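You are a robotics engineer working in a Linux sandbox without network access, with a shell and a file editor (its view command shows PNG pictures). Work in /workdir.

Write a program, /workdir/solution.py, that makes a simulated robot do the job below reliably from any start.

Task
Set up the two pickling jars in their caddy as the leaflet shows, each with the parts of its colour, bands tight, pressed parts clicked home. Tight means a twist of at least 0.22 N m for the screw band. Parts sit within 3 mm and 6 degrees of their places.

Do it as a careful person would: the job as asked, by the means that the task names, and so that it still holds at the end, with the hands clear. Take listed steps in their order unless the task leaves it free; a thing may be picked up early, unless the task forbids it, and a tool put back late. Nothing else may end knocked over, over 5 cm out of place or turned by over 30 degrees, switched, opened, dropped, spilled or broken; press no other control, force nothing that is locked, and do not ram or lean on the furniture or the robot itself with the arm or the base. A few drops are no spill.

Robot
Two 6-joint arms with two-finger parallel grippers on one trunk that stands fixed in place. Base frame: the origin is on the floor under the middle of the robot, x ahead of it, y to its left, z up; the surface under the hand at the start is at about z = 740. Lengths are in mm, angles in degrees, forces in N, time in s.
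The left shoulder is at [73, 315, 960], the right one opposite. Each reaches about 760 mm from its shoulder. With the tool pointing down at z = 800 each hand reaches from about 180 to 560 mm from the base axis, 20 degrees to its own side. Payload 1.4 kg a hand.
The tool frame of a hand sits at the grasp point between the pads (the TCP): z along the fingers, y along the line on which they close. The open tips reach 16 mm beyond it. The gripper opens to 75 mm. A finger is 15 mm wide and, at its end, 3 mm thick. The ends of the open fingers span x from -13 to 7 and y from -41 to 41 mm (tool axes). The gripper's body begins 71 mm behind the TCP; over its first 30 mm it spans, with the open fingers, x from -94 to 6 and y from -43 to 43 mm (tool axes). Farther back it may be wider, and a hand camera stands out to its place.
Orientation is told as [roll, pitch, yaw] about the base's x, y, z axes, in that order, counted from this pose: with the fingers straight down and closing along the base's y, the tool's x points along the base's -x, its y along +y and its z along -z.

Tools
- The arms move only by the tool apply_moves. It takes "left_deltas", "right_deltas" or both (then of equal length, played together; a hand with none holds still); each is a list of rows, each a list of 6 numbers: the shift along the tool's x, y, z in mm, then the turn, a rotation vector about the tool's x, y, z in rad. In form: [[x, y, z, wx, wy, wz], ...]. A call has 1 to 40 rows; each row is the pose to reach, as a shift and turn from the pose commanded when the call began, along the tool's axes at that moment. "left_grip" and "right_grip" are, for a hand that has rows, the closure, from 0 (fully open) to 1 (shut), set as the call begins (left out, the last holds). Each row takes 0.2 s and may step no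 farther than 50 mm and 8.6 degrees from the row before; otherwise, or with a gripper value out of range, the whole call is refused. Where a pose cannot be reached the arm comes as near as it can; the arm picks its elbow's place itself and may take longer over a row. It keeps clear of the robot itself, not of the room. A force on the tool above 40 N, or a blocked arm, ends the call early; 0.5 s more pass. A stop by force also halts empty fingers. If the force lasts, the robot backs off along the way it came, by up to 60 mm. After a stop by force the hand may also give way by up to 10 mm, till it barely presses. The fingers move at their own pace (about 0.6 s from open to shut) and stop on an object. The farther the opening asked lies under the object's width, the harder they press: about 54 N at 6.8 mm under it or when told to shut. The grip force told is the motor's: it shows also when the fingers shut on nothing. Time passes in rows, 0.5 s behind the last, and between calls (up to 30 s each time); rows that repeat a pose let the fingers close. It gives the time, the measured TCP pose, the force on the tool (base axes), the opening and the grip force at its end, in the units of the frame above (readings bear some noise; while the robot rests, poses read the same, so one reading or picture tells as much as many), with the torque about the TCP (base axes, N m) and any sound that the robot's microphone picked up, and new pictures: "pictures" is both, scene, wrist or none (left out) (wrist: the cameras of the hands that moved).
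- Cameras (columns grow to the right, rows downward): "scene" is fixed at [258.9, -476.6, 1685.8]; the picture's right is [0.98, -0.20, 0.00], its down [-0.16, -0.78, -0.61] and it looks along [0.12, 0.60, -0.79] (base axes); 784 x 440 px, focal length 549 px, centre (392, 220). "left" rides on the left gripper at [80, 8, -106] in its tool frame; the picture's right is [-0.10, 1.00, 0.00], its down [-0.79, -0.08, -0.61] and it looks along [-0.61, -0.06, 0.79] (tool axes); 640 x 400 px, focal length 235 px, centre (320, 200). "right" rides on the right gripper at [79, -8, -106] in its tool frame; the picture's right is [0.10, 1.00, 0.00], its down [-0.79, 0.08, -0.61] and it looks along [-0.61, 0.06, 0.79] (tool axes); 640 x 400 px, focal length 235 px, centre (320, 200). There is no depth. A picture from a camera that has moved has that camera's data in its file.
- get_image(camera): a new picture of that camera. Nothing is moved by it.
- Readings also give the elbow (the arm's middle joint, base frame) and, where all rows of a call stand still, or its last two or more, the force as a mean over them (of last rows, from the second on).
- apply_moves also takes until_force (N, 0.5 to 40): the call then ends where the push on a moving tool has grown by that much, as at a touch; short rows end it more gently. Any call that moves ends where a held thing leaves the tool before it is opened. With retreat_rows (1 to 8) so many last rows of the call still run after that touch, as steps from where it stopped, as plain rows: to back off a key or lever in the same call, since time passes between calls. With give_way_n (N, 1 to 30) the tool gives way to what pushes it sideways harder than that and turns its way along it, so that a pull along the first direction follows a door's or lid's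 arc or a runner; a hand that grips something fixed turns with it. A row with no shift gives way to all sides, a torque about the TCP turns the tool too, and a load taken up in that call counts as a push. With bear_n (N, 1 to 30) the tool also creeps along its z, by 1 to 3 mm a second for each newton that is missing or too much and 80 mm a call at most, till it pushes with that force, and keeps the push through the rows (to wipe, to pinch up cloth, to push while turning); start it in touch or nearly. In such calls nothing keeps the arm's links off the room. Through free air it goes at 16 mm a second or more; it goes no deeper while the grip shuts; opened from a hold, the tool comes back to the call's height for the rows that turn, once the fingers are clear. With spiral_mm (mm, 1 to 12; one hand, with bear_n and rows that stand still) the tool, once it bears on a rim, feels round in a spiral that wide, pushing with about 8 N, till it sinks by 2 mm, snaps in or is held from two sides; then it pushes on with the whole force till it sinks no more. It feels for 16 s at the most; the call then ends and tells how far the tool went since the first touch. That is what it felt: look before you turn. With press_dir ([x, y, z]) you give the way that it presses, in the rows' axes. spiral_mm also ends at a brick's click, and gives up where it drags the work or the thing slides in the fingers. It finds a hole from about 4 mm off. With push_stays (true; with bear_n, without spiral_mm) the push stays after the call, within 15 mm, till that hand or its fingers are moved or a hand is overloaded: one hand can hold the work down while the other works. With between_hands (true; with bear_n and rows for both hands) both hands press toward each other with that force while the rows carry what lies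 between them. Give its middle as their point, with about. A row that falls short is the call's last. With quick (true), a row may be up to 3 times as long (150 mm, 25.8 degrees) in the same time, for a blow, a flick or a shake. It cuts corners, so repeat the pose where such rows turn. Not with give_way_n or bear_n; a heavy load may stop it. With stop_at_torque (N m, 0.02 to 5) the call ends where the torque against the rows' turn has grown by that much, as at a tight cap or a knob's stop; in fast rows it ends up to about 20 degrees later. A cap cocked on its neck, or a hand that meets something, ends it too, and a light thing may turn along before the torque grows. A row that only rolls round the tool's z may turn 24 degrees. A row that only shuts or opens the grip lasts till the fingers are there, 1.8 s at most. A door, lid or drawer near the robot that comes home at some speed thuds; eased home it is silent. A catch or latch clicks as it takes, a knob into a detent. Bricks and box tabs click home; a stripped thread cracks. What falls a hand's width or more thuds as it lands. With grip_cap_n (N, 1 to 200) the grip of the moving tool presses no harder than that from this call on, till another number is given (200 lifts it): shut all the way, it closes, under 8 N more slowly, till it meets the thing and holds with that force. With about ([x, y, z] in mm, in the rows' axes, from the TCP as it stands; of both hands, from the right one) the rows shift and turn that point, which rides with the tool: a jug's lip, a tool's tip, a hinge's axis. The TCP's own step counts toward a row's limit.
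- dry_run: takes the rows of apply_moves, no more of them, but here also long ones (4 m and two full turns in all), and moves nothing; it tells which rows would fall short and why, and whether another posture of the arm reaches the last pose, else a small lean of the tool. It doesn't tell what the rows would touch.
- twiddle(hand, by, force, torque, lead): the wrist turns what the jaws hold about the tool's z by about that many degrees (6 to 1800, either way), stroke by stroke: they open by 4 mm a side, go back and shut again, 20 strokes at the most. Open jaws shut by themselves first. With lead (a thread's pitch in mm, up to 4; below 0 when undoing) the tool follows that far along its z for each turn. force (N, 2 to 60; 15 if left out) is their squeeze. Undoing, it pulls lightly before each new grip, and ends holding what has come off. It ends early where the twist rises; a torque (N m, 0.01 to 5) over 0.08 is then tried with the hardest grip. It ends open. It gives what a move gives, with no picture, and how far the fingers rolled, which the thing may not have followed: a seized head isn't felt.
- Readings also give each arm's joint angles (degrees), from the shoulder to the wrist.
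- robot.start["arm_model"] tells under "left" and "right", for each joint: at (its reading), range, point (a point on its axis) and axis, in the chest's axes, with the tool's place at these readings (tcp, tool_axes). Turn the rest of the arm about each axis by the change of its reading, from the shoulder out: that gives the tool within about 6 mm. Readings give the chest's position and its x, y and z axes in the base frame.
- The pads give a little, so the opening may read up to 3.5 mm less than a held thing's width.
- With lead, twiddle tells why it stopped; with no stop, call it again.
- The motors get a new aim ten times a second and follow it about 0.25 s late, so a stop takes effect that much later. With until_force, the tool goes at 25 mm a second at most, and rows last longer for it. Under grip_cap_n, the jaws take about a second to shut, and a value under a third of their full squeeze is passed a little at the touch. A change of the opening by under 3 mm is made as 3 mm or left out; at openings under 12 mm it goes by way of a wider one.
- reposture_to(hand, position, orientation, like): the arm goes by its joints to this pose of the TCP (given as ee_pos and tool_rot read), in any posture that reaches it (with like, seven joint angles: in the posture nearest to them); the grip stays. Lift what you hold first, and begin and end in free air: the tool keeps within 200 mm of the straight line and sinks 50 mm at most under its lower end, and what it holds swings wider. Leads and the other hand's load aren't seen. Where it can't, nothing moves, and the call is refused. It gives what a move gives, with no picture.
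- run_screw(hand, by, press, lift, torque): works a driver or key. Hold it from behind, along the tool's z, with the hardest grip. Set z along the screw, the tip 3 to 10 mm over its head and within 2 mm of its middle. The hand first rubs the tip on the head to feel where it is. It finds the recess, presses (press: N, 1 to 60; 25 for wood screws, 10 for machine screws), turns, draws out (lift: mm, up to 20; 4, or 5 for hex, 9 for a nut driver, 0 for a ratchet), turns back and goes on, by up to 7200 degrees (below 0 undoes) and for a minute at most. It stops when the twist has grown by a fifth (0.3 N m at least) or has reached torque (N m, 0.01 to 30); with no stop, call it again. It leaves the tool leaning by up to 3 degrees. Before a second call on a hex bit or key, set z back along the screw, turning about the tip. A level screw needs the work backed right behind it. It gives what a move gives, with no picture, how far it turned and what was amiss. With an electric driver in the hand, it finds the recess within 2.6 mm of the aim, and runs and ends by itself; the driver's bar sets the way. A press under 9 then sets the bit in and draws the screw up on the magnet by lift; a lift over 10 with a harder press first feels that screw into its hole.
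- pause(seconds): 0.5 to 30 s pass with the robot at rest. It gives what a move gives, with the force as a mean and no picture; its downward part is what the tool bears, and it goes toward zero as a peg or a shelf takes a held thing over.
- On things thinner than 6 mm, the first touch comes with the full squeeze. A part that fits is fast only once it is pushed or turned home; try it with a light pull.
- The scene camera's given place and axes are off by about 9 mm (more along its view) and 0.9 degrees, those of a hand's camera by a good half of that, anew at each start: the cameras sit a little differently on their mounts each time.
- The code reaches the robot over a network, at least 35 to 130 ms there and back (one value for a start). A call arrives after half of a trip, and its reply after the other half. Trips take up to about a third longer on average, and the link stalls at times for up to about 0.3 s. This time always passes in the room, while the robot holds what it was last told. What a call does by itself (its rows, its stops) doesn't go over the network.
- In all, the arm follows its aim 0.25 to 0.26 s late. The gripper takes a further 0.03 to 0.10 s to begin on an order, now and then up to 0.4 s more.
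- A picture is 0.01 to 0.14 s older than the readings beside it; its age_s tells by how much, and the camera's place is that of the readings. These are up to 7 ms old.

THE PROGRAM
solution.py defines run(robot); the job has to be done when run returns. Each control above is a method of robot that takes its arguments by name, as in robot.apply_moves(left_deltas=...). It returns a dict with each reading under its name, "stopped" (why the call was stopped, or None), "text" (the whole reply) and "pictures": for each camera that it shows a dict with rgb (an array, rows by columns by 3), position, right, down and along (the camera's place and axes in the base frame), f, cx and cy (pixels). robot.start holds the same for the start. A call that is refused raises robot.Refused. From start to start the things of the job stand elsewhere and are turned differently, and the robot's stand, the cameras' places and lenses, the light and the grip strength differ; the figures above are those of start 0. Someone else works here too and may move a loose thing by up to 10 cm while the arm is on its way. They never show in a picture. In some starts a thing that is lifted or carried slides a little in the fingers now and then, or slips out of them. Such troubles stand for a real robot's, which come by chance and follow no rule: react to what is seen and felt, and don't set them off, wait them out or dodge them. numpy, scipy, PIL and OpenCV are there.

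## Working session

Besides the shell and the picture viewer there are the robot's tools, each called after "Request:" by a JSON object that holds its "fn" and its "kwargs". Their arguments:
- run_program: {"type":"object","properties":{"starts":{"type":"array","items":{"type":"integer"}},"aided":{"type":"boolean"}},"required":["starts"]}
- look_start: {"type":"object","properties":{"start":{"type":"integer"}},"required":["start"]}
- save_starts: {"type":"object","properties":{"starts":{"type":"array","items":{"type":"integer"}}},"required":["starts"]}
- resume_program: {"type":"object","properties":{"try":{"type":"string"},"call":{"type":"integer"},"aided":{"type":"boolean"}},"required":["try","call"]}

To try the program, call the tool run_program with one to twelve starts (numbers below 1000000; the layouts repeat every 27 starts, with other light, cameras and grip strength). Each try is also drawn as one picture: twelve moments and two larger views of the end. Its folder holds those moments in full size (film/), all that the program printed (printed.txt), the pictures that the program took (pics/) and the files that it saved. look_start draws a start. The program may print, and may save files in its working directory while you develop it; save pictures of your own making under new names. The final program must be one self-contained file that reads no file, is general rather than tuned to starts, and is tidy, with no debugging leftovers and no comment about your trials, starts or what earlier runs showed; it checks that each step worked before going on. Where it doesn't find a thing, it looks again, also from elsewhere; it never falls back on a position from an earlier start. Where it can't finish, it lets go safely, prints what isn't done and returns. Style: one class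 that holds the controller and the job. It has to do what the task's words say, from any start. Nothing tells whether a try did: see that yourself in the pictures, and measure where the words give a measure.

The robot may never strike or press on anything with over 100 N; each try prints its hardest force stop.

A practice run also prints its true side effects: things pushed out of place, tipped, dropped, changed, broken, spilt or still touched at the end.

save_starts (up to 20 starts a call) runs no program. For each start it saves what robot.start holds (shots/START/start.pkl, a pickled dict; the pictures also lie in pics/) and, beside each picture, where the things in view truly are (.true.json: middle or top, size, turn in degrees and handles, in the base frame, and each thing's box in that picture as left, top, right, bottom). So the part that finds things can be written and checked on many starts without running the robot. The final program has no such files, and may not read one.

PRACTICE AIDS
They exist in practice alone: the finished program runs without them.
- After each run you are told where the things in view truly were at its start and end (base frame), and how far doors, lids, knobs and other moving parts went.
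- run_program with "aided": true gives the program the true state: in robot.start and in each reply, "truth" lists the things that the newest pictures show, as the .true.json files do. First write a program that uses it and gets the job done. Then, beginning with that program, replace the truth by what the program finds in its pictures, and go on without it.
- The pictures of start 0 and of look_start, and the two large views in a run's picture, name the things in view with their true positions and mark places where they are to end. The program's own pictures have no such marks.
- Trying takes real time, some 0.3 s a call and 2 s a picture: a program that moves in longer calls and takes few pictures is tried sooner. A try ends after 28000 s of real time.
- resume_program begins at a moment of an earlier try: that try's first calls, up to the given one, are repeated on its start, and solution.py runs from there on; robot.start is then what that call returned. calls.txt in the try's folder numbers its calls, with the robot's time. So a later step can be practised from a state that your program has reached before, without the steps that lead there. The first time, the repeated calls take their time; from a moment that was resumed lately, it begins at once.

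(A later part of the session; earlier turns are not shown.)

```bash
cd /workdir; sed -n 1010,1420p solution.py
```

```text
            start = frame(shifts[np.argmax(scores)]) @ self.relative(view.arm.camera, parts[-1])[0]
            self.correct(view.arm.camera, parts[-1], Record(A=start, H=np.linalg.inv(doubt(0.7, 30)), b=np.zeros(6)))
            for thing in parts[::-1] * 2:
                thing.seen = self.observe(view, thing)

    def read_label(self, view, jar):
        """Gathers for each face of a jar how surely it shows the label, a band lighter than the strips beside it."""
        A = self.relative(view.arm.camera, jar)[0]
        spots = LABEL + np.array([[[x, 0, z] for x in np.linspace(-16, 16, 13)] for z in range(-20, 21, 4)])
        for face in range(4):
            eye = inverse(A @ standing(face * np.pi / 2))[:3, 3] - LABEL
            points = spots @ spin(2, face * np.pi / 2).T
            seen = self.visible(view, jar, points.reshape(-1, 3), A).reshape(11, -1)[1::2].all(0)
            if -eye[1] > 0.3 * length(eye) and seen.sum() > 3:
                light = np.log(sample(view.rgb, project(view, apply(A, points[:, seen])))[..., 1:] + 4).mean(-1)
                contrast = np.minimum(np.median(light[2:5] - light[:3], 1), np.median(light[6:9] - light[8:], 1)).max()
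                weight = seen.mean() * ramp(jar.fitted.support, 0.35, 0.6)
                jar.faces[face] = np.clip(jar.faces[face] + weight * np.clip((contrast - 0.27) / 0.12, -1, 2), -4, 4)

    def face_label(self, jar):
        """Turns a jar's frame to its likeliest label, and tells whether that is sure."""
        best = jar.faces.argmax()
        turn = adjoint(standing(best * np.pi / 2))
        jar.local, jar.faces = jar.local @ standing(best * np.pi / 2), np.roll(jar.faces, -best)
        jar.loose = turn.T @ jar.loose @ turn
        self.covariance[jar.slot] = turn.T @ self.covariance[jar.slot]
        self.covariance[:, jar.slot] = self.covariance[:, jar.slot] @ turn
        return jar.faces[0] - jar.faces[1:].max() > 1.4

    def covered(self, view, camera, shade, level=TABLE):
        """The pixels taken by the gripper, by known things above a level, and by surroundings that may look like this shade."""
        image = np.zeros(view.mask.shape, np.uint8)
        for thing in self.things:
            if thing.known:
                tags = thing is self.caddy and level > TABLE
                pieces = [(line, 1) for line in thing.form.lines] if tags else patches(thing.form.hull)
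                image |= silhouette(view, pieces, inverse(camera) @ self.pose(thing))
        if shade in ("white", "metal", "wood"):
            wedge = np.vstack([LEAFLET, LEAFLET * [1, 1, 0]]) * 1.12
            image |= silhouette(view, [(wedge, 1)], inverse(camera) @ self.leaflet)
        if shade in ("white", "metal"):
            image |= self.on_table(on_plane(view, camera, np.dstack(np.indices(image.shape)[::-1]), TABLE)) < 0
        return grown(image, 2) | view.mask

    def find_caddy(self, views):
        """Finds the caddy in pictures of cameras that may still be far off, and sets those right by it."""
        caddy, found = self.caddy, []
        for view in views:
            found += sightings(view, self.recall(view), caddy.form, caddy.shade, stances("caddy"), view.mask)
        found = sorted((s for s in found if s.overlap > 0.65), key=lambda s: -s.overlap * s.shown ** 2)
        for s in found:
            s.pose = inverse(s.camera) @ s.pose
        for s in found:
            pose = self.recall(s.view) @ s.pose
            ways = [s.pose, s.pose @ standing(np.pi)]
            if not caddy.known:
                votes = [sum(sample(tint(s.view, colour), project(s.view, apply(A, np.array(list(product(
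                    x + np.arange(-20, 21, 5), TAG_Y + np.arange(-20, 21, 4), [34])))))[None]).mean()
                    * (colour == "purple") for colour, x in POCKETS.items()) for A in ways]
                if max(votes) > 25:
                    start = ways[np.argmax(votes)]
                    pose = self.recall(s.view) @ start
                    self.put_on_table(caddy, frame([*pose[:2, 3], TABLE], spin(2, heading(pose[:3, 0]))), 40, 10)
                    caddy.known = bool(self.observe(s.view, caddy, start))
            elif length(pose[:2, 3] - caddy.local[:2, 3]) < 90:
                self.observe(s.view, caddy, ways[int(pose[:3, 0] @ caddy.local[:3, 0] < 0)])

    def map_table(self, views):
        """Marks where the table was seen, and takes the outline of that."""
        for view in views:
            P = apply(inverse(self.recall(view)), MAP)
            green = sample(tint(view, "table"), project(view, P)) > 200
            self.table |= green & in_sight(view, P) & (length(P) < 1000)
        solid_part = cv2.morphologyEx(np.uint8(self.table), cv2.MORPH_OPEN, np.ones((5, 5), np.uint8), borderValue=0)
        _, labels, boxes, _ = cv2.connectedComponentsWithStats(np.uint8(grown(solid_part, 3)))
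        if len(boxes) > 1:
            cells = np.float32(MAP[solid_part * labels == 1 + boxes[1:, 4].argmax()][:, :2])
            box = cv2.boxPoints(cv2.minAreaRect(cells)).astype(float)
            middles = (box + np.roll(box, 1, axis=0)) / 2
            normals = (middles - box.mean(0)) / length(middles - box.mean(0))[:, None]
            self.table_edges = np.c_[normals, (normals * middles).sum(1)]

    def on_table(self, points):
        """How far points lie inside the table's outline."""
        return (self.table_edges[:, 2] - points[..., :2] @ self.table_edges[:, :2].T).min(-1)

    def level(self, point):
        """The height at which a loose part lies at this place: that of the caddy's top or that of the table."""
        return CADDY_TOP if self.room(np.array([[*point[:2], CADDY_TOP]]), [self.caddy])[0] < 1 else TABLE

    def find_leaflet(self, views):
        """Searches the pose at which the leaflet's margin is white, and paler than what lies just beyond it."""
        across, up = LEAFLET[0] - LEAFLET[1], LEAFLET[2] - LEAFLET[1]
        u, v = np.array([(a, b) for a, b in product(np.linspace(0, 1, 7), repeat=2) if a in (0, 1) or b == 0]).T[:, :, None]
        inward = (1 - 2 * u) * across / length(across) + (1 - 2 * v) * up / length(up)
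        cameras = [np.float32(inverse(self.recall(view))) for view in views]
        best, spans = np.array([750, self.pose(self.caddy)[1, 3], 0]), np.array([300, 360, 0.6])
        for count, gap in ((25, 30), (17, 14), (13, 8), (13, 5)):
            grid = best + spans * np.array(list(product(np.linspace(-1, 1, count), repeat=3)))
            poses = frame(np.c_[grid[:, :2], np.full(len(grid), TABLE)], spin(2, grid[:, 2]))
            borders = [np.float32(apply(poses, LEAFLET[1] + u * across + v * up + inset * inward)) for inset in (gap, -gap)]
            score = np.zeros(len(grid))
            for view, camera in zip(views, cameras):
                image = np.dstack([tint(view, "white"), view.rgb[..., 2]])
                inner, outer = (apply(camera, border) for border in borders)
                margin, beyond = (sample(image, project(view, P)) for P in (inner, outer))
                paler = np.clip(np.log((margin[..., 1] + 4) / (beyond[..., 1] + 4)), -0.4, 0.4)
                score += (in_sight(view, inner) * in_sight(view, outer) * (margin[..., 0] * (1 + 4 * paler) - beyond[..., 0])).sum(1)
            best, spans = grid[score.argmax()], spans * 6 / (count - 1)
        self.leaflet = poses[score.argmax()]

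    def find(self, wanted, views, least=0.0):
        """Looks for things on the table, fallen ones also on the caddy; each goes where most pictures show its shape."""
        groups = {(thing.kind, thing.shade, thing.upset): [] for thing in wanted}
        for view in views:
            camera = self.recall(view)
            covers = {shade: self.covered(view, camera, shade) for shade in {thing.shade for thing in wanted}}
            for (kind, shade, upset), found in groups.items():
                form = SHAPES["stand" if kind == "holder" and self.tamper.parent is self.holder else kind]
                found += sightings(view, camera, form, shade, stances(kind, upset), covers[shade])
                if upset and self.caddy.known:
                    cover = self.covered(view, camera, shade, CADDY_TOP)
                    found += [s for s in sightings(view, camera, form, shade, stances(kind, upset), cover, CADDY_TOP)
                              if s.overlap > 0.5 and self.level(s.spot) == CADDY_TOP]
        choices = []
        for key, found in groups.items():
            for s in found:
                s.worth = (s.overlap - 0.3) ** 2 * s.shown * min(s.area / 200, 1)
            choices += [(s.overlap > 0.6, sum(t.worth for t in found if length(t.spot - s.spot) < 15) + s.worth, key, s)
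                        for s in found if (s.overlap > 0.6 or key[0] in ("airlock", "band")) and self.on_table(s.spot) > 0]
        for *_, key, s in sorted(choices, key=lambda choice: choice[:2], reverse=True):
            thing = next((t for t in wanted if not t.known and (t.kind, t.shade, t.upset) == key), None)
            room = self.room(np.vstack([s.spot, apply(s.pose, corners(SHAPES[key[0]]))]), [t for t in self.things if t.known])
            if (thing and room[0] > 6 and room.min() > -4
                    and self.covered(s.view, self.recall(s.view), None, s.level)[s.pixels].mean() < 0.4):
                before, thing.faces = thing.local if thing.local[2, 3] else s.pose, np.zeros(4)
                if thing is self.caddy and s.pose[:3, 0] @ before[:3, 0] < 0:
                    s.pose = s.pose @ standing(np.pi)
                self.put_on_table(thing, s.pose, 5, 8)
                faint = s.overlap < 0.6 and thing.kind == "band"
                if self.observe(s.view, thing, inverse(s.camera) @ s.pose, least=max(least, 0.2 * faint)):
                    self.mark(thing, True)
                else:
                    thing.known, thing.local = False, before

    def find_anew(self, view, thing):
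        """Searches a picture afresh for a part that fits it badly; it keeps its pose unless another fits well."""
        faces, misses, thing.known = thing.faces, thing.misses, False
        self.find([thing], [view], max(thing.fitted.merit + 0.12, 0.18))
        if thing.known:
            thing.seen = True
        else:
            thing.faces, thing.misses, thing.known = faces, misses, True

    def room(self, points, things, within=90.0):
        """The distance of points from the nearest of these things, up to a limit."""
        result = np.full(points.shape[:-1], within)
        for thing in things:
            T = self.pose(thing)
            near = length(points - apply(T, thing.form.middle[None])[0]) < thing.form.bound + within
            if near.any():
                result[near] = np.minimum(result[near], distance(thing.form, apply(inverse(T), points[near])))
        return result

    def missing(self):
        return [thing for thing in self.things if not thing.known and thing.parent is None]

    def mark(self, thing, known):
        """Notes a thing as found or as lost, with all that sits on it."""
        for other in self.things:
            if thing in ancestors(other):
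                other.known, other.sought = known, False

    def lose(self, thing):
        """Notes that a part has fallen, somewhere below the place where it was."""
        self.put_on_table(thing, frame([*self.middle(thing)[:2], TABLE]), 5, 5)
        thing.known, thing.sought, thing.upset, thing.fast, thing.threaded = False, False, True, False, False

    @staticmethod
    def suspect_fall(thing):
        """Allows from now on that a part on the table may lie otherwise than it was laid out."""
        thing.upset |= thing.parent is None and thing.kind not in ("jar", "caddy")

    def confirm(self, view, thing):
        """Searches a picture thoroughly for a thing that it didn't show at once; gives it up after repeated misses."""
        if thing.seen and thing.parent in self.arms:
            thing.clearest = max(thing.clearest, thing.fitted.merit)
            if thing.fitted.merit < thing.clearest - 0.25:
                self.observe(view, thing, thorough=True)
        if thing.known and thing.seen is False:
            thing.seen = self.observe(view, thing, thorough=True)
            thing.misses = 0 if thing.seen else thing.misses + 1
            if thing.misses > 2 and thing.parent is None:
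                self.mark(thing, False)
            elif thing.misses > 2 and thing.parent not in self.arms and not (thing.fast or thing.done or thing.threaded):
                self.lose(thing)
        return thing.known and thing.seen is not False

    def follow_changes(self, view):
        """Gives up the places of things that a picture doesn't show there, and looks for all that is missing."""
        camera = self.recall(view)
        for thing in self.things:
            if thing.seen:
                thing.misses = 0
            elif thing.seen is False and thing.parent is None and thing.fitted.count > 30:
                place = (silhouette(view, thing.form.tinted, inverse(camera) @ thing.local) > 0) & ~view.mask
                bare = place.sum() > 40 and tint(view, "table")[place].mean() > 150
                thing.misses += 3 if bare else thing.size > 25 and thing.fitted.coloured < 0.4
                self.mark(thing, thing.misses < 3)
            if (thing.known and thing.seen is not None and thing.parent is None and thing.kind in PARTS
                    and thing.fitted.count > 80 and thing.fitted.support < 0.5):
                self.find_anew(view, thing)
        if self.missing():
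            self.find(self.missing(), [view])

    def make_sense(self, views):
        """Builds the model from the pictures of the survey."""
        for view in views:
            self.observe(view, view.arm.fingers, thorough=True, least=0.48)
        for view in views:
            view.mask = gripper_mask(view, inverse(view.arm.camera.local), view.opening)
        self.find_caddy(views)
        if not self.caddy.known:
            return
        self.map_table(views)
        self.find_leaflet(views)
        for coloured in (False, False, True, True):
            wanted = [thing for thing in self.missing() if coloured or thing.shade not in COLOURS]
            if wanted:
                self.find(wanted, views)
                for view in views:
                    self.observe_all(view)
        self.table[:] = False
        self.map_table(views)
        self.find_leaflet(views)


    # ------------------------------------------------------------ moving

    def take(self, reply):
        """Takes in the readings of a reply."""
        for arm in self.arms:
            q = self.joints_read(arm, reply)
            if abs(q - arm.q).max() > 0.002 or arm is self.active:
                self.assume(arm, q, np.clip(arm.slack + (q - arm.q) / np.radians(0.2), -1, 1))
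            arm.present, arm.opening = (arm.q, arm.slack), reply[arm.side + "_gripper_width"]
            arm.force = np.array(reply.get(arm.side + "_mean force", reply[arm.side + "_ft_force"]))
            arm.moment = np.array(reply[arm.side + "_moment"])
        self.listen(reply.get("heard", ""))

    def listen(self, heard):
        """Counts the push fits that hold on the jar next to the hand; one that pops open is taken for the uppermost."""
        tool = self.pose(self.active)[:3, 3]
        jar = min(self.things[:2], key=lambda jar: length(self.middle(jar) - tool))
        fits = [thing for thing in self.things if thing.kind in CLICKING and thing.jar == jar.jar and thing.parent]
        count = sum(thing.fast for thing in fits) + heard.count("snap") - heard.count("pop")
        for index, thing in enumerate(fits):
            thing.fast, thing.done = index < count, thing.done and index < count

    def return_to_present(self):
        """Puts the arms of the model back, after earlier pictures were recalled."""
        for arm in self.arms:
            self.assume(arm, *arm.present)

    def rejoin(self, arm):
        """Sets the command to the present posture, since a call that ends early leaves it unknown."""
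        q, tool = arm.q, tool_at(arm.geometry, arm.q)
        with suppress(self.robot.Refused):
            self.take(self.robot.reposture_to(
                hand=arm.side, position=tool[:3, 3].tolist(),
                orientation=Rotation.from_matrix(tool[:3, :3] @ DOWN).as_euler("xyz", degrees=True).tolist(),
                like=np.insert(np.degrees(REST + arm.geometry.sign * q), 2, 0).tolist()))
            arm.command, arm.astray = q, False

    def send(self, arm, commands, opening=None, **options):
        """Plays rows of joint commands, in as many calls as they need; gives the last reply."""
        if arm.astray:
            self.rejoin(arm)
        self.active, commands = arm, subdivided(arm.geometry, arm.command, commands)
        if opening is not None:
            options[arm.side + "_grip"], arm.shut = 1 - opening / OPEN, opening == 0
        for first in range(0, len(commands), 40):
            part = commands[first:first + 40]
            rows = pose_to_step(inverse(tool_at(arm.geometry, arm.command)) @ tool_at(arm.geometry, part))
            reply = self.robot.apply_moves(**{arm.side + "_deltas": rows.tolist()}, **options)
            self.take(reply)
            arm.command, self.shyness = part[-1], min(self.shyness + 6 * ("robot's body" in reply["text"]), 18)
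            if reply["stopped"] or "out of reach" in reply["text"]:
                arm.command, arm.astray = arm.q, True
                if reply["stopped"] and "stop_at_torque" in options:
                    break
                raise Mishap(reply["stopped"] or "the arm can't get there")
        return reply

    def true_links(self, arm, q):
        errors = (error_terms(arm.geometry, q, arm.load, arm.slack) * arm.errors).sum(-2)
        return self.pose(arm.base) @ frame(-arm.geometry.points[0]) @ links(arm.geometry, q + errors)

    def joints_to(self, arm, T):
        """The joint readings at which the tool truly stands at T."""
        q = true = joints_for(arm.geometry, frame(arm.geometry.points[0]) @ inverse(self.pose(arm.base)) @ T)
        for _ in range(2):
            q = true - (error_terms(arm.geometry, q, arm.load, arm.slack) * arm.errors).sum(-2)
        return q

    def yielding(self, arm, force, point=None, twist=0.0):
        """How far the command has to lead the joints for the tool to exert a force and a twist about the vertical."""
        poses = self.true_links(arm, arm.q)
        point = poses[6, :3, 3] if point is None else point
        return (torques(poses, point, force) + np.multiply.outer(twist, joint_axes(poses)[:, 2])) / STIFFNESS

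    def follow(self, arm, postures, speed):
        """Moves through free air along postures, with the command ahead by what friction and load hold back."""
        path = np.vstack([arm.q, paced(arm.geometry, [arm.q, *postures], speed)])
        lead, commands = arm.command - arm.q, []
        for step, q in zip(np.diff(path, axis=0), path[1:]):
            steady = FRICTION * np.sign(step) - self.yielding(arm, arm.load)
            lead = lead + (steady - lead) * np.minimum(abs(step) / (2 * FRICTION), 1)
            commands.append(q + lead)
        return self.send(arm, commands)

    def shortfall(self, arm, q, T):
        """By how many mm a posture, kept within the joints' limits, misses a pose."""
        tool = self.true_links(arm, np.clip(q, *arm.geometry.limits.T))[..., 6, :, :]
        return length(apply(tool, FINGER) - apply(T, FINGER)).max(-1)

    def glide(self, arm, goal, speed=12, beyond=0.0):
        """Moves the tool along a straight line, and the joints by so much beyond its end."""
        start = self.pose(arm)
        step, shares = pose_to_step(inverse(start) @ goal), np.linspace(0, 1, 7)[1:, None]
        tools = start @ step_to_pose(shares * step)
        postures = self.joints_to(arm, tools)
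        if self.shortfall(arm, postures, tools).max() > 6:
            raise Mishap("a pose is out of reach")
        return self.follow(arm, postures + shares * beyond, speed)

    def settle(self, arm, goal, sideways, upward, tries=4):
        """Repeats a short move until the held thing's foot, or else the pads, are within these tolerances.

        A joint that sticks is aimed farther each time.
        """
        point, error, beyond = np.r_[arm.held.local[:3, 3] if arm.held else PAD, 1], np.zeros(6), np.zeros(6)
        for _ in range(tries):
            tool = self.pose(arm)
            miss, turn = (tool - goal) @ point, pose_to_step(inverse(tool) @ goal)[3:]
            if length(miss[:2]) < sideways and abs(miss[2]) < upward and length(turn) < 0.025:
                return
            last, error = error, self.joints_to(arm, goal) - arm.q
            beyond = (beyond + 0.6 * error * ramp(abs(error), 0, 2 * FRICTION)) * (error * last > 0.6 * last ** 2)
            self.glide(arm, goal, beyond=np.clip(beyond, -3 * FRICTION, 3 * FRICTION))
        arm.astray = abs(arm.command - arm.q).max() > 0.1

    def grip(self, arm, opening, force=200):
        """Sets the fingers and waits for them."""
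        self.send(arm, [arm.command], opening, grip_cap_n=force)
        for _ in range(4):
            before = arm.opening
            self.send(arm, [arm.command] * 2)
            if abs(arm.opening - before) < 0.5:
                break

    def snap(self, arm):
        return self.new_view(arm, self.robot.get_image(camera=arm.side)["pictures"][arm.side])

    def look(self, arm):
        """Takes a picture with a hand's camera and brings the model up to date."""
        view = self.snap(arm)
        if arm.opening > OPEN - 1:
            self.observe(view, arm.fingers, least=0.48)
        self.observe_all(view)
        if sum(thing.size * (1 if thing.seen else -1) for thing in self.things if thing.seen is not None) < 0:
            self.distrust(arm, 8)
            self.observe_all(view)
        for thing in self.things:
            if thing.kind == "jar" and thing.done and thing.known and thing.size > 42:
                self.refit_stack(view, thing)
        self.follow_changes(view)
        return view

    def clearance(self, arm, q, balls, ignored=(), touched=(), alone=False, credit=0):
        """The least gap between the arm and its surroundings, for each posture.

        The fingers alone may come near the things in touched, where None stands for the table.
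        The credit is added to the gap at the trunk, which the robot keeps by itself; each time it does, shyness grows.
        """
        poses = self.true_links(arm, q)
        P = np.concatenate([apply(poses[..., 6, :, :], balls[:, :3]), arm_balls(poses)], axis=-2)
        radii = np.r_[balls[:, 3], ARM_RADII]
        fingers = 100 * (np.arange(len(radii)) < 2 * len(FINGER_BALLS))
        things = [thing for thing in self.things if thing not in ignored and thing is not arm.held]
        gaps = [P[..., 2] - TABLE + fingers * (None in touched),
                self.room(P, [thing for thing in things if thing not in touched]),
                self.room(P, [thing for thing in things if thing in touched]) + fingers]
        gaps += [edge[2] + (100 if abs(edge[1]) > 0.7 else 0) - P[..., :2] @ edge[:2]
                 for edge in self.table_edges if edge[0] > -0.7]
        if self.leaflet is not None:
            x, y, z = np.moveaxis(apply(inverse(self.leaflet), P), -1, 0)
            gaps.append(np.max([0.48 * z - 0.88 * x, abs(y) - LEAFLET[0, 1], z - LEAFLET[2, 2], -x], axis=0) - 8)
        other = self.true_links(self.other(arm), self.other(arm).q)
        centres = np.vstack([apply(other[6], np.array([[-15, 0, -30], [-44, 0, -100], [60, 0, -115]])), arm_balls(other)])
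        gaps += [length(P - centre) - radius for centre, radius in zip(centres, (70, 75, 60, 60, 50, 50)) if not alone]
        return np.minimum((np.min(gaps, axis=0) - radii).min(-1), trunk_gap(arm.geometry, q, balls) + credit - self.shyness)

    def other(self, arm):
        return self.arms[arm is self.arms[0]]

    def balls(self, arm):
        """Balls that fill the hand and mark the corners of what it holds."""
        load = apply(arm.held.local, corners(arm.held.form)) if arm.held else np.zeros((0, 3))
        return np.vstack([hand_balls(arm.opening), np.pad(load, ((0, 0), (0, 1)))])
```

```bash
cd /workdir; sed -n 1420,1840p solution.py
```

```text
    def withdraw(self, arm):
        """Takes the hand straight up, or back where it can't rise, until it is clear of everything."""
        for _ in range(4):
            tool, balls = self.pose(arm), self.balls(arm)
            now, steps = self.clearance(arm, arm.q, balls), np.arange(6, 127, 6.0)
            ways = UP - np.multiply.outer([0, 0.5, 1.5, 9], tool[:3, 2])
            goals = frame((ways / length(ways)[:, None])[:, None] * steps[:, None]) @ tool
            q = self.joints_to(arm, goals)
            gaps = self.clearance(arm, q, balls)
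            rank = np.arange(len(ways))[:, None]
            fine = ((gaps > now - 1.5) | (rank == 0)) & (self.shortfall(arm, q, goals) < 3)
            worth = np.minimum(gaps, 15) - steps / 30 - rank - 25 * np.maximum(min(arm.q[2], STRETCHED) - q[..., 2], 0)
            worth = np.where(np.logical_and.accumulate(fine, axis=1), worth, -np.inf)
            if now > 10 or worth.max() < now + 1:
                break
            self.glide(arm, goals.reshape(-1, 4, 4)[worth.argmax()])

    def detours(self, arm, q):
        """Raised, drawn back and tipped postures near one end of a path, and what each costs."""
        tool = self.true_links(arm, q)[6]
        inward = (arm.geometry.points[0] - tool[:3, 3]) * [1, 1, 0]
        inward /= length(inward)
        swings = (0,) if arm.held and arm.held.kind == "jar" else (0, -0.25, 0.25)
        up, back, swing = np.array(list(product(range(0, 241, 30), (*range(0, 241, 40), -40, -80), swings))).T[..., None]
        turns = Rotation.from_rotvec(swing * np.cross(inward, UP)).as_matrix()
        postures = self.joints_to(arm, frame(tool[:3, 3] + up * UP + back * inward, turns @ tool[:3, :3]))
        fits = (joint_margin(arm.geometry, postures) > 0.05) & (postures[:, 2] > min(q[2], STRETCHED) - 0.02)
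        postures[0], fits[0] = q, True
        return postures[fits], (up + 0.8 * abs(back) + 300 * abs(swing))[fits, 0]

    def route(self, arm, goal):
        """The shortest clear path to a posture, by way of one detour at each end."""
        balls, ends = self.balls(arm), np.array([arm.q, goal])
        tips, gaps = self.true_links(arm, ends)[:, 6, :3, 3], self.clearance(arm, ends, balls, credit=14)
        (firsts, first_costs), (lasts, last_costs) = (self.detours(arm, q) for q in ends)
        costs = first_costs[:, None] + last_costs + 60 * length(firsts[:, None] - lasts)

        def clear(start, end, margin):
            q = np.linspace(start, end, int(abs(end - start).sum() / 0.04) + 3)
            away = length(self.true_links(arm, q)[:, None, 6, :3, 3] - tips)
            return (self.clearance(arm, q, balls, credit=14) > np.minimum((gaps - 2 + 0.2 * away).min(1), margin)).all()

        for margin in (22, 10):
            leaves = cache(lambda i: clear(ends[0], firsts[i], margin))
            arrives = cache(lambda j: clear(lasts[j], goal, margin))
            pairs = zip(*np.unravel_index(costs.argsort(axis=None), costs.shape))
            for i, j in islice(((i, j) for i, j in pairs if leaves(i) and arrives(j)), 1500):
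                if clear(firsts[i], lasts[j], margin):
                    return [firsts[i], lasts[j], goal]
        raise Mishap("no clear path")

    def travel(self, arm, goal):
        """Takes the tool to a pose along a clear path, once the other arm is out of the way."""
        if self.other(arm).out:
            self.park(self.other(arm))
        arm.out, arm.goal, self.active = True, self.joints_to(arm, goal), arm
        self.withdraw(arm)
        self.follow(arm, self.route(arm, arm.goal), 25 if arm.held else 40)

    def park(self, arm):
        pitch = np.radians(lean(self.pose(arm))) if arm.held and arm.held.kind == "jar" else 0.0
        goal = hand_pose((235, 400 * arm.outward, 985), 0.5 * arm.outward, pitch)
        self.withdraw(arm)
        self.follow(arm, self.route(arm, self.joints_to(arm, goal)), 40)
        arm.out = False

    # ------------------------------------------------------------ planning

    @contextmanager
    def foreseen(self, thing):
        """Shows the model as it will be at a part's turn, with the earlier parts in their seats."""
        earlier = [(t, t.parent, t.local) for t in self.order[:self.order.index(thing)] if not t.done]
        for other, *_ in earlier:
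            other.parent, other.local = self.seat_of(other)
        try:
            yield
        finally:
            for other, parent, local in earlier:
                other.parent, other.local = parent, local

    def beneath(self, point, support=None):
        """What bears a part at this place, with None for the table."""
        return [None] + ancestors(support or (self.caddy if self.level(point) > TABLE else None))

    def grasp_kinds(self, thing):
        """The tool's poses in a part's frame at which the pads hold it, and the leeway of their lean."""
        part = PARTS[thing.kind]
        sideways = thing.upset or part.tilts[0] > 0 and thing.parent is not self.seat_of(thing)[0]
        pitches = np.radians(np.arange(*(-180, 180) if thing.righting else (-130, 131) if sideways else (-60, 46), 5))
        yaws = np.radians(np.arange(0, 360, 15 if thing.form.turns else 360))
        kinds = hand_pose(pad_height(thing, pitches)[:, None] * UP, yaws[:, None], pitches)
        return kinds.reshape(-1, 4, 4), 45 if sideways else part.leeway

    def grasps(self, thing, pose, kinds, support, leeway, awkward=False):
        """For each arm and each kind of grasp of a part at a pose: its cost, and the tool's best pose for it.

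        Awkward grasps are searched more finely, and may have one finger lower than the other.
        """
        part, on_end = PARTS[thing.kind], abs(pose[2, 2]) > 0.97
        yaws = np.radians(np.arange(0, 360, 360 if thing.form.turns else 180 if not on_end else 5 if awkward else 15))
        most = awkward * (part.roll if on_end else 30)
        yaws, rolls = np.array(list(product(yaws, np.radians(np.arange(-most, most + 1, 10 if on_end else 5))))).T[:, :, None]
        tools = raised(rolled(pose @ standing(yaws) @ kinds, rolls), 7 * abs(rolls) * (not on_end))
        balls = hand_balls(min(thing.width + (10 if support else 16), OPEN))
        rise = part.depth - part.rest + 15 if support else 35
        middle = apply(pose, thing.form.middle[None])
        beneath, level = self.beneath(middle[0], support), TABLE if support else self.level(middle[0])
        others = [t for t in self.things if t is not thing and t not in beneath]
        possible = (tools[..., 2, 2] < 0.1) & ((apply(tools, balls[:, :3])[..., 2] - balls[:, 3]).min(-1) > level - 0.5)
        cost = np.full((2,) + possible.shape, np.inf)
        for arm, row in zip(self.arms, cost):
            fits = possible & (joint_margin(arm.geometry, joints_for(arm.geometry, tools)) > -0.05)
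            q = self.joints_to(arm, raised(tools[fits], np.array([[0], [rise / 2], [rise]])))
            margin = np.degrees(joint_margin(arm.geometry, q).min(0))
            fits[fits], q, margin = margin > 8, q[:, margin > 8], margin[margin > 8]
            if fits.any():
                gap = self.clearance(arm, q, balls, [thing], beneath, True, 8 * awkward).min(0)
                rays = (apply(tools[fits], arm.camera.local[None, :3, 3]) - middle) * np.linspace(0.15, 0.7, 7)[:, None]
                row[fits] = np.where(gap > 3, 0, np.inf) + (
                    8 * ramp(gap, 20, 0) ** 2 + 6 * ramp(margin, 30, 6) ** 2 + ((lean(tools[fits]) - part.lean) / leeway) ** 2
                    + (q[0, :, 5] / 1.6) ** 2 + (q[0, :, 4] / 0.6) ** 2 + 3 * ramp(self.room(middle + rays, others).min(1), 6, 0)
                    + sum(3 * np.exp(-(length(q[2] - goal) / 0.4) ** 2) for goal in arm.shunned))
        cost += (rolls / 0.2) ** 2
        if support:
            cost += 12 * ramp(lean(tools), 15, 35) + 12 * (thing.kind == "bell") * ramp(lean(tools), -25, -55)
        if thing.kind == "band" and support:
            cost += sum(np.minimum(np.roll(cost, step, axis=1), 20) for step in (-2, -1, 1, 2)) / 8
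        return Record(cost=cost.min(1).ravel(), tools=tools[cost.argmin(1), np.arange(len(kinds))].reshape(-1, 4, 4))

    def free_spots(self, thing):
        """Poses on the table, well apart, at which a part could be set down; a fallen one may be let go askew."""
        form, tilts = thing.form, PARTS[thing.kind].tilts
        cells = MAP[::2, ::2].reshape(-1, 3)
        cells = cells[(self.on_table(cells) > 55) & (cells[:, 0] > 230) & (cells[:, 0] < 560) & (abs(cells[:, 1]) < 560)]
        room = self.room(cells + 8 * UP, [t for t in self.things if t is not thing], 120.0) - form.bound
        spots = []
        for cell, free in sorted(zip(cells, room), key=lambda pair: -min(pair[1], 45) + abs(pair[0][0] - 380) / 20):
            if free > 12 - form.height / 4 and all(length(cell - spot) > 70 for spot in spots):
                spots.append(cell)
        if thing.upset:
            spots = sorted(spots[:12], key=lambda spot: length(spot - self.middle(thing)))[:5]
            steady = np.degrees(np.arctan2(form.hull[0].r[0], 0.65 * form.height))
            tilts = [t for t in tilts if t < 180] + [share * steady for share in (0.3, 0.6, 0.85) if tilts[0] == 0]
            tilts += [100, 180][int(form.height < form.radius):] if tilt(self.pose(thing)) > 160 else []
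        yaws = heading(self.pose(self.caddy)[:3, 0]) + np.radians(np.arange(0, 360, 30))
        return [frame(spot) @ stand for spot in spots for t in tilts[:None if thing.upset else 1]
                for stand in resting(thing.kind, t, yaws[:None if t % 180 or form.turns else 1])]

    def plan(self, thing, away=False):
        """The next leg of a part's way: to its seat, or to a spot on the table, for a new grasp or to put it away."""
        part, pose, (support, seat) = PARTS[thing.kind], self.pose(thing), self.seat_of(thing)
        held = thing.parent in self.arms
        if not held:
            thing.righting = thing.upset and (tilt(pose) > 100 or 2 * thing.form.radius > part.width + 1)
            thing.width = 2 * thing.form.radius if thing.righting else part.width
        fresh, leeway = self.grasp_kinds(thing)

        def options(kinds, spots):
            return [self.grasps(thing, self.pose(support) @ seat, kinds, support, leeway)] + [
                self.grasps(thing, spot, kinds, None, leeway) for spot in spots]

        def onward(spots):
            with self.foreseen(thing):
                costs = np.array([end.cost for end in options(fresh, spots)])
            legs = np.array([(costs + row).min(1) for row in costs]) + RELAY
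            best = legs[0, 1:] + (np.inf if thing.righting else 0)
            if thing.upset:
                askew = np.array([abs(tilt(spot) - part.tilts[0]) for spot in spots])
                righted = askew < min(part.tilts[1] - part.tilts[0], 90) - 1
                best = np.where(righted, RELAY * (1 + askew / 30), np.minimum(best, 2 * HOPELESS + askew / 10))
            for _ in range(1 + thing.upset):
                best = np.minimum(best, (legs[1:, 1:] + best).min(1, initial=np.inf))
            return list(np.minimum(best, HOPELESS if away and not thing.upset else np.inf))

        if held:
            kinds = inverse(thing.local)[None]
            kinds = kinds if thing.form.turns else standing(np.pi / 2 - heading(kinds[0, :3, 1])) @ kinds
            start = Record(cost=np.array([0 if arm.held is thing else np.inf for arm in self.arms]), tools=[pose] * 2)
        else:
            kinds, start = fresh, self.grasps(thing, pose, fresh, thing.parent, leeway)
            if start.cost.min() > RELAY and thing.parent is None:
                start = self.grasps(thing, pose, fresh, None, leeway, awkward=True)
        ends, spots, rest = options(kinds, []), [], [np.inf if away or thing.righting else 0]
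        reached = np.isfinite(start.cost).any()
        if reached and (start.cost + ends[0].cost).min() + rest[0] > RELAY + 2 and (away or not self.seated(thing)):
            spots = self.free_spots(thing)
            ends, rest = options(kinds, spots), rest + onward(spots)
        total = np.array([start.cost + end.cost + more for end, more in zip(ends, rest)])
        index, way = np.unravel_index(total.argmin(), total.shape)
        return Record(arm=self.arms[2 * way // total.shape[1]], grasp=inverse(pose) @ start.tools[way], reached=reached,
                      spot=spots[index - 1] if index else None, tool=ends[index].tools[way], cost=total[index, way])

    def plan_drag(self, thing):
        """How the shut fingers, hooked over a part's far rim or into a band, can draw it to where it can be gripped."""
        pose, (kinds, leeway) = self.pose(thing), self.grasp_kinds(thing)
        body, foot = apply(pose, corners(thing.form)), self.middle(thing) * [1, 1, 0]
        others = [t for t in self.things if t is not thing and t not in self.beneath(foot)]
        yaws, pitches, rolls = np.radians(list(product((-20, 0, 20), range(-65, -19, 5), range(-105, 106, 15)))).T
        best = Record(cost=np.inf)
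        for arm, aside, far in product(self.arms, np.radians(range(-45, 46, 15)), (30, 45, 60)):
            way = heading(foot - arm.geometry.points[0]) + aside
            ahead = spin(2, way)[:, 0]
            rim = body[(body @ (ahead + 2 * UP)).argmax()]
            rim = foot + rim[2] * UP + ahead * (-thing.form.solids[-1].r[-1] if thing.kind == "band" else (rim - foot) @ ahead)
            slopes = frame(rim, spin(2, way + yaws) @ spin(1, pitches) @ DOWN)
            tools, shift = slopes @ frame(HOOK, spin(2, rolls)) @ frame(-TIP), -far * ahead
            q = self.joints_to(arm, frame([30 * UP, 0 * UP, shift / 2, shift, shift + 30 * UP])[:, None] @ tools)
            margin = np.degrees(joint_margin(arm.geometry, q).min(0))
            fits = margin > 6
            if fits.any() and self.room(body + np.linspace(0.2, 1, 5)[:, None, None] * shift, others).min() > 6:
                gap = self.clearance(arm, q[:, fits], hand_balls(0), [thing], [None], alone=True).min(0)
                cost = (np.where(gap > 4, 8 * ramp(gap, 20, 0) ** 2, np.inf) + 6 * ramp(margin[fits], 30, 6) ** 2
                        + (6 * pitches ** 2 + 3 * np.cos(rolls) ** 2 + 12 * yaws ** 2)[fits] + far / 20 + 2 * aside ** 2
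                        + min(self.grasps(thing, frame(shift) @ pose, kinds, None, leeway).cost.min(), HOPELESS))
                if cost.min() < best.cost:
                    best = Record(cost=cost.min(), arm=arm, shift=shift, touch=inverse(pose) @ tools[fits][cost.argmin()])
        return best

    def barred(self, thing):
        """Whether a part had better be fetched now, because it will be hard to get at when its turn comes."""
        with self.foreseen(thing):
            later = self.plan(thing)
        return not later.reached or later.cost > 2 * RELAY + 2 and min(later.cost - 2, HOPELESS) > self.plan(thing, True).cost

    def inspect(self, point, eyes, appeal=None):
        """Looks at a point with a free hand, from a place that appeals and is apart from the earlier ones in eyes."""
        choices = []
        for arm in self.arms:
            yaws, pitches, ranges = np.array(list(product(range(-75, 76, 25), range(-45, 16, 15), (200, 240, 300, 400)))).T
            R = spin(2, heading(point - arm.geometry.points[0]) + np.radians(yaws)) @ spin(1, np.radians(pitches)) @ DOWN
            places = point - ranges[:, None] * (R @ [-0.3, 0, 0.95])
            tools = frame(places, R) @ frame(-arm.camera.local[:3, 3])
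            q = self.joints_to(arm, tools)
            fits = (joint_margin(arm.geometry, q) > 0.15) & (self.clearance(arm, q, hand_balls(OPEN), alone=True) > 35)
            blind = self.room(point + (places - point)[:, None] * np.linspace(0.25, 0.7, 7)[:, None], self.things).min(1) < 3
            choices += [(min([200, *(length(eye - other) for other in eyes)]) / 150 - far / 400 + 0.2 * (arm is self.active)
                         + (appeal(eye) if appeal else 2 * (eye - point)[2] / far) - hid, arm, tool, eye)
                        for tool, eye, far, hid in zip(tools[fits], places[fits], ranges[fits], blind[fits]) if not arm.held]
        if not choices:
            return self.look(self.active)
        _, arm, tool, eye = max(choices, key=lambda choice: choice[0])
        eyes.append(eye)
        self.travel(arm, tool)
        return self.look(arm)

    # ------------------------------------------------------------ taking

    def hold(self, arm, thing):
        """Makes a thing ride with the tool in the model, with its axis midway between the pads."""
        local, rates = self.relative(arm, thing)
        rows = rates @ self.covariance
        self.covariance[thing.slot], self.covariance[:, thing.slot] = rows, rows.T
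        to_thing, skew = adjoint(inverse(local) @ frame(PAD)), abs(np.degrees(local[1, 2]))
        self.covariance[thing.slot, thing.slot] = rows @ rates.T + to_thing @ doubt((0.4, 2, 0.4), (2 + skew, 1, 1)) @ to_thing.T
        thing.parent, thing.local, thing.snags, thing.clearest, arm.held = arm, local, 0, 0, thing
        thing.loose = to_thing @ doubt((3, 0, 3), (skew / 2, 5, 0)) @ to_thing.T
        sideways = local[1, :3]
        points = np.array([[0, 0, apply(inverse(local), PAD[None])[0, 2] + z] for z in (-18, 18)])
        rates = np.c_[[sideways] * 2, np.cross(points, sideways)] / 0.25
        self.correct(arm, thing, Record(A=local, H=rates.T @ rates, b=-rates.T @ apply(local, points)[:, 1] / 0.25))

    def sight(self, arm, thing):
        """Takes a picture that must not belie a thing's place."""
        if not self.confirm(self.look(arm), thing):
            raise Mishap("it isn't seen where it was")

    def close_on(self, arm, thing, grasp):
        """Brings the pads to their place on a part, and shuts them."""
        self.settle(arm, self.pose(thing) @ grasp, 1.0, 0.9, 6)
        self.grip(arm, 0, PARTS[thing.kind].squeeze)
        if not -8 < arm.opening - thing.width < 3:
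            thing.misses += 1
            self.suspect_fall(thing)
            raise Mishap("the fingers missed it")
        self.hold(arm, thing)

    def pick(self, arm, thing, grasp):
        """Comes down on a part from above and grips it."""
        planned, opening = self.pose(thing) @ grasp, min(thing.width + (10 if thing.parent else 16), OPEN)
        self.send(arm, [arm.command] * 2, opening)
        self.travel(arm, raised(planned, 35))
        self.sight(arm, thing)
        tool = self.pose(thing) @ grasp
        q = self.joints_to(arm, raised(tool, np.array([0, 15, 30])))
        gap = self.clearance(arm, q, hand_balls(opening), [thing], self.beneath(self.middle(thing), thing.parent), credit=8).min()
        if gap < 1 or length(pose_to_step(inverse(planned) @ tool) / [15, 15, 15, 0.3, 0.3, 0.3]) > 1:
            raise Mishap("things stand otherwise than planned")
        self.settle(arm, raised(tool, 30), 3, 10)
        self.glide(arm, raised(tool, 5))
        self.sight(arm, thing)
        self.close_on(arm, thing, grasp)
        arm.taken_at = self.pose(arm)

    def drag(self, thing):
        """Draws a part that no grasp reaches nearer, with the shut fingertips bearing on it."""
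        leg = self.plan_drag(thing)
        if np.isinf(leg.cost):
            self.mark(thing, False)
            thing.local = frame()
            raise DeadEnd("what looks like it is out of reach")
        arm, planned = leg.arm, self.pose(thing) @ leg.touch
        self.grip(arm, 0)
        self.travel(arm, raised(planned, 35))
        self.sight(arm, thing)
        if length((self.pose(thing) @ leg.touch - planned)[:3, 3]) > 15:
            raise Mishap("things stand otherwise than planned")
        self.settle(arm, raised(self.pose(thing) @ leg.touch, 14), 2, 3)
        self.sight(arm, thing)
        self.settle(arm, self.pose(thing) @ leg.touch, 2.5, 2.5, 2)
        arm.load = (0.5 if thing.kind == "band" else 1.5) * UP
        self.send(arm, np.linspace(arm.command, arm.q - self.yielding(arm, arm.load), 4)[1:])
        self.glide(arm, frame(leg.shift) @ self.pose(arm), 6)
        arm.load = np.zeros(3)
        self.relax(arm)
        self.put_on_table(thing, frame(0.9 * leg.shift) @ self.pose(thing), 6, 5)
        self.glide(arm, raised(self.pose(arm), 35))
        self.grip(arm, 30)
        self.sight(arm, thing)

    def lift(self, arm, rise):
        arm.load = -PARTS[arm.held.kind].weight * UP
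        self.glide(arm, raised(self.pose(arm), rise))
        self.sight(arm, arm.held)

    # ------------------------------------------------------------ placing

    def seat_of(self, thing):
        """The thing that a part belongs on, and its pose there."""
        part = PARTS[thing.kind]
        support = next(t for t in self.things if t.kind == part.on and (t is self.caddy or t.jar == thing.jar))
        return support, frame((POCKETS[thing.jar] if thing.kind == "jar" else 0, 0, part.height))

    def offset(self, thing):
        """A part's pose, counted from its seat."""
        support, seat = self.seat_of(thing)
        return inverse(self.pose(support) @ seat) @ self.pose(thing)

    def seated(self, thing):
        """Whether a part is in its seat, though perhaps not yet pressed or screwed home."""
        T, part = self.offset(thing), PARTS[thing.kind]
        aside = length(apply(T, thing.form.middle[None])[0, :2])
        if thing.kind in FASTENED or thing.kind == "bell" and thing.parent not in self.arms:
            return thing.fast or thing.threaded or aside < 6.5 and -5 < T[2, 3] < part.stays and tilt(T) < 11
        return (aside < (2.8 if part.push else 2.3) and -4 < T[2, 3] < (part.stays if thing.parent in self.arms else 2.8)
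                and tilt(T) < 5.5 and not (thing.form.turns and T[0, 0] < np.cos(0.1)))

    def aim(self, arm, seat, planned):
        """The tool's pose that brings the held thing to a seat; a round thing is turned as planned."""
        local = arm.held.local
        if not arm.held.form.turns:
            R = (inverse(seat) @ planned @ local)[:3, :3]
            seat = seat @ standing(np.arctan2(R[1, 0] - R[0, 1], R[0, 0] + R[1, 1]))
        return seat @ inverse(local)

    def pushing(self, arm, force, twist=0.0):
        """The command that presses the held thing down where it is."""
        return arm.q + self.yielding(arm, -force * UP, self.middle(arm.held), twist)

    def relax(self, arm):
        """Takes the command back to where the arm is, so that it presses on nothing."""
        self.send(arm, np.linspace(arm.command, arm.q, 4)[1:])

    def jostle(self, thing):
        """Takes into the model that work on a part may have shifted its jar in the pocket, and the caddy."""
        for other in ancestors(self.seat_of(thing)[0]):
            shift, turn = {"jar": (0.4, 0.8), "caddy": (0.3, 0.1)}.get(other.kind, (0, 0))
            self.covariance[other.slot, other.slot] += doubt((shift, shift, 0), (0, 0, turn))

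    def bear(self, arm, force):
        """Lets the held thing sink under a light push."""
        lead = self.pushing(arm, force) - arm.q
        goal = arm.q + lead * min(MOST_LEAD / length(lead), 1)
        self.send(arm, [*np.linspace(arm.command, goal, 4)[1:], goal, goal])
        self.relax(arm)

    def let_go(self, arm, spare):
        thing, arm.held, arm.load = arm.held, None, np.zeros(3)
        self.grip(arm, min(thing.width + spare, OPEN))

    def set_down(self, arm, spot, planned):
        """Sets the held part on a free spot of the table."""
        thing = arm.held
        self.travel(arm, raised(self.aim(arm, spot, planned), 25))
        self.confirm(self.look(arm), thing)
        self.settle(arm, raised(self.aim(arm, spot, planned), 6), 3, 3)
        self.settle(arm, raised(self.aim(arm, spot, planned), -0.5), 3, 1.5, 2)
        self.bear(arm, 1)
        self.put_on_table(thing, frame((self.pose(thing) - spot)[:3, 3] * [1, 1, 0]) @ spot, 2, 5)
        thing.upset = abs(tilt(spot) - PARTS[thing.kind].tilts[0]) > 1
        self.let_go(arm, 16)
        self.withdraw(arm)
        if thing.upset:
            self.lose(thing)
        else:
            self.sight(arm, thing)

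    def put_back(self, arm):
        """Lets go of a part that can be taken nowhere else, at the place where it was gripped."""
        thing = arm.held
        lowest = apply(arm.taken_at @ thing.local, corners(thing.form))[:, 2].min()
        tool = raised(arm.taken_at, max(TABLE - lowest, 0) + 2)
        self.travel(arm, raised(tool, 35))
        self.glide(arm, tool)
        self.lose(thing)
        self.let_go(arm, 16)
        self.withdraw(arm)

    def insert(self, arm, planned):
        """Lines the held part up over the mouth of its seat and lowers it in."""
        thing, part = arm.held, PARTS[arm.held.kind]
        support, seat = self.seat_of(thing)

        def over(height, aside=np.zeros(2)):
            return self.aim(arm, self.pose(support) @ seat @ frame([*aside, height]), planned)

        def line_up(height, aside=np.zeros(2)):
            for _ in range(4):
                self.settle(arm, over(height, aside), 0.7, 1.5)
                self.sight(arm, thing)
                if length(self.offset(thing)[:2, 3] - aside) < 0.9:
```

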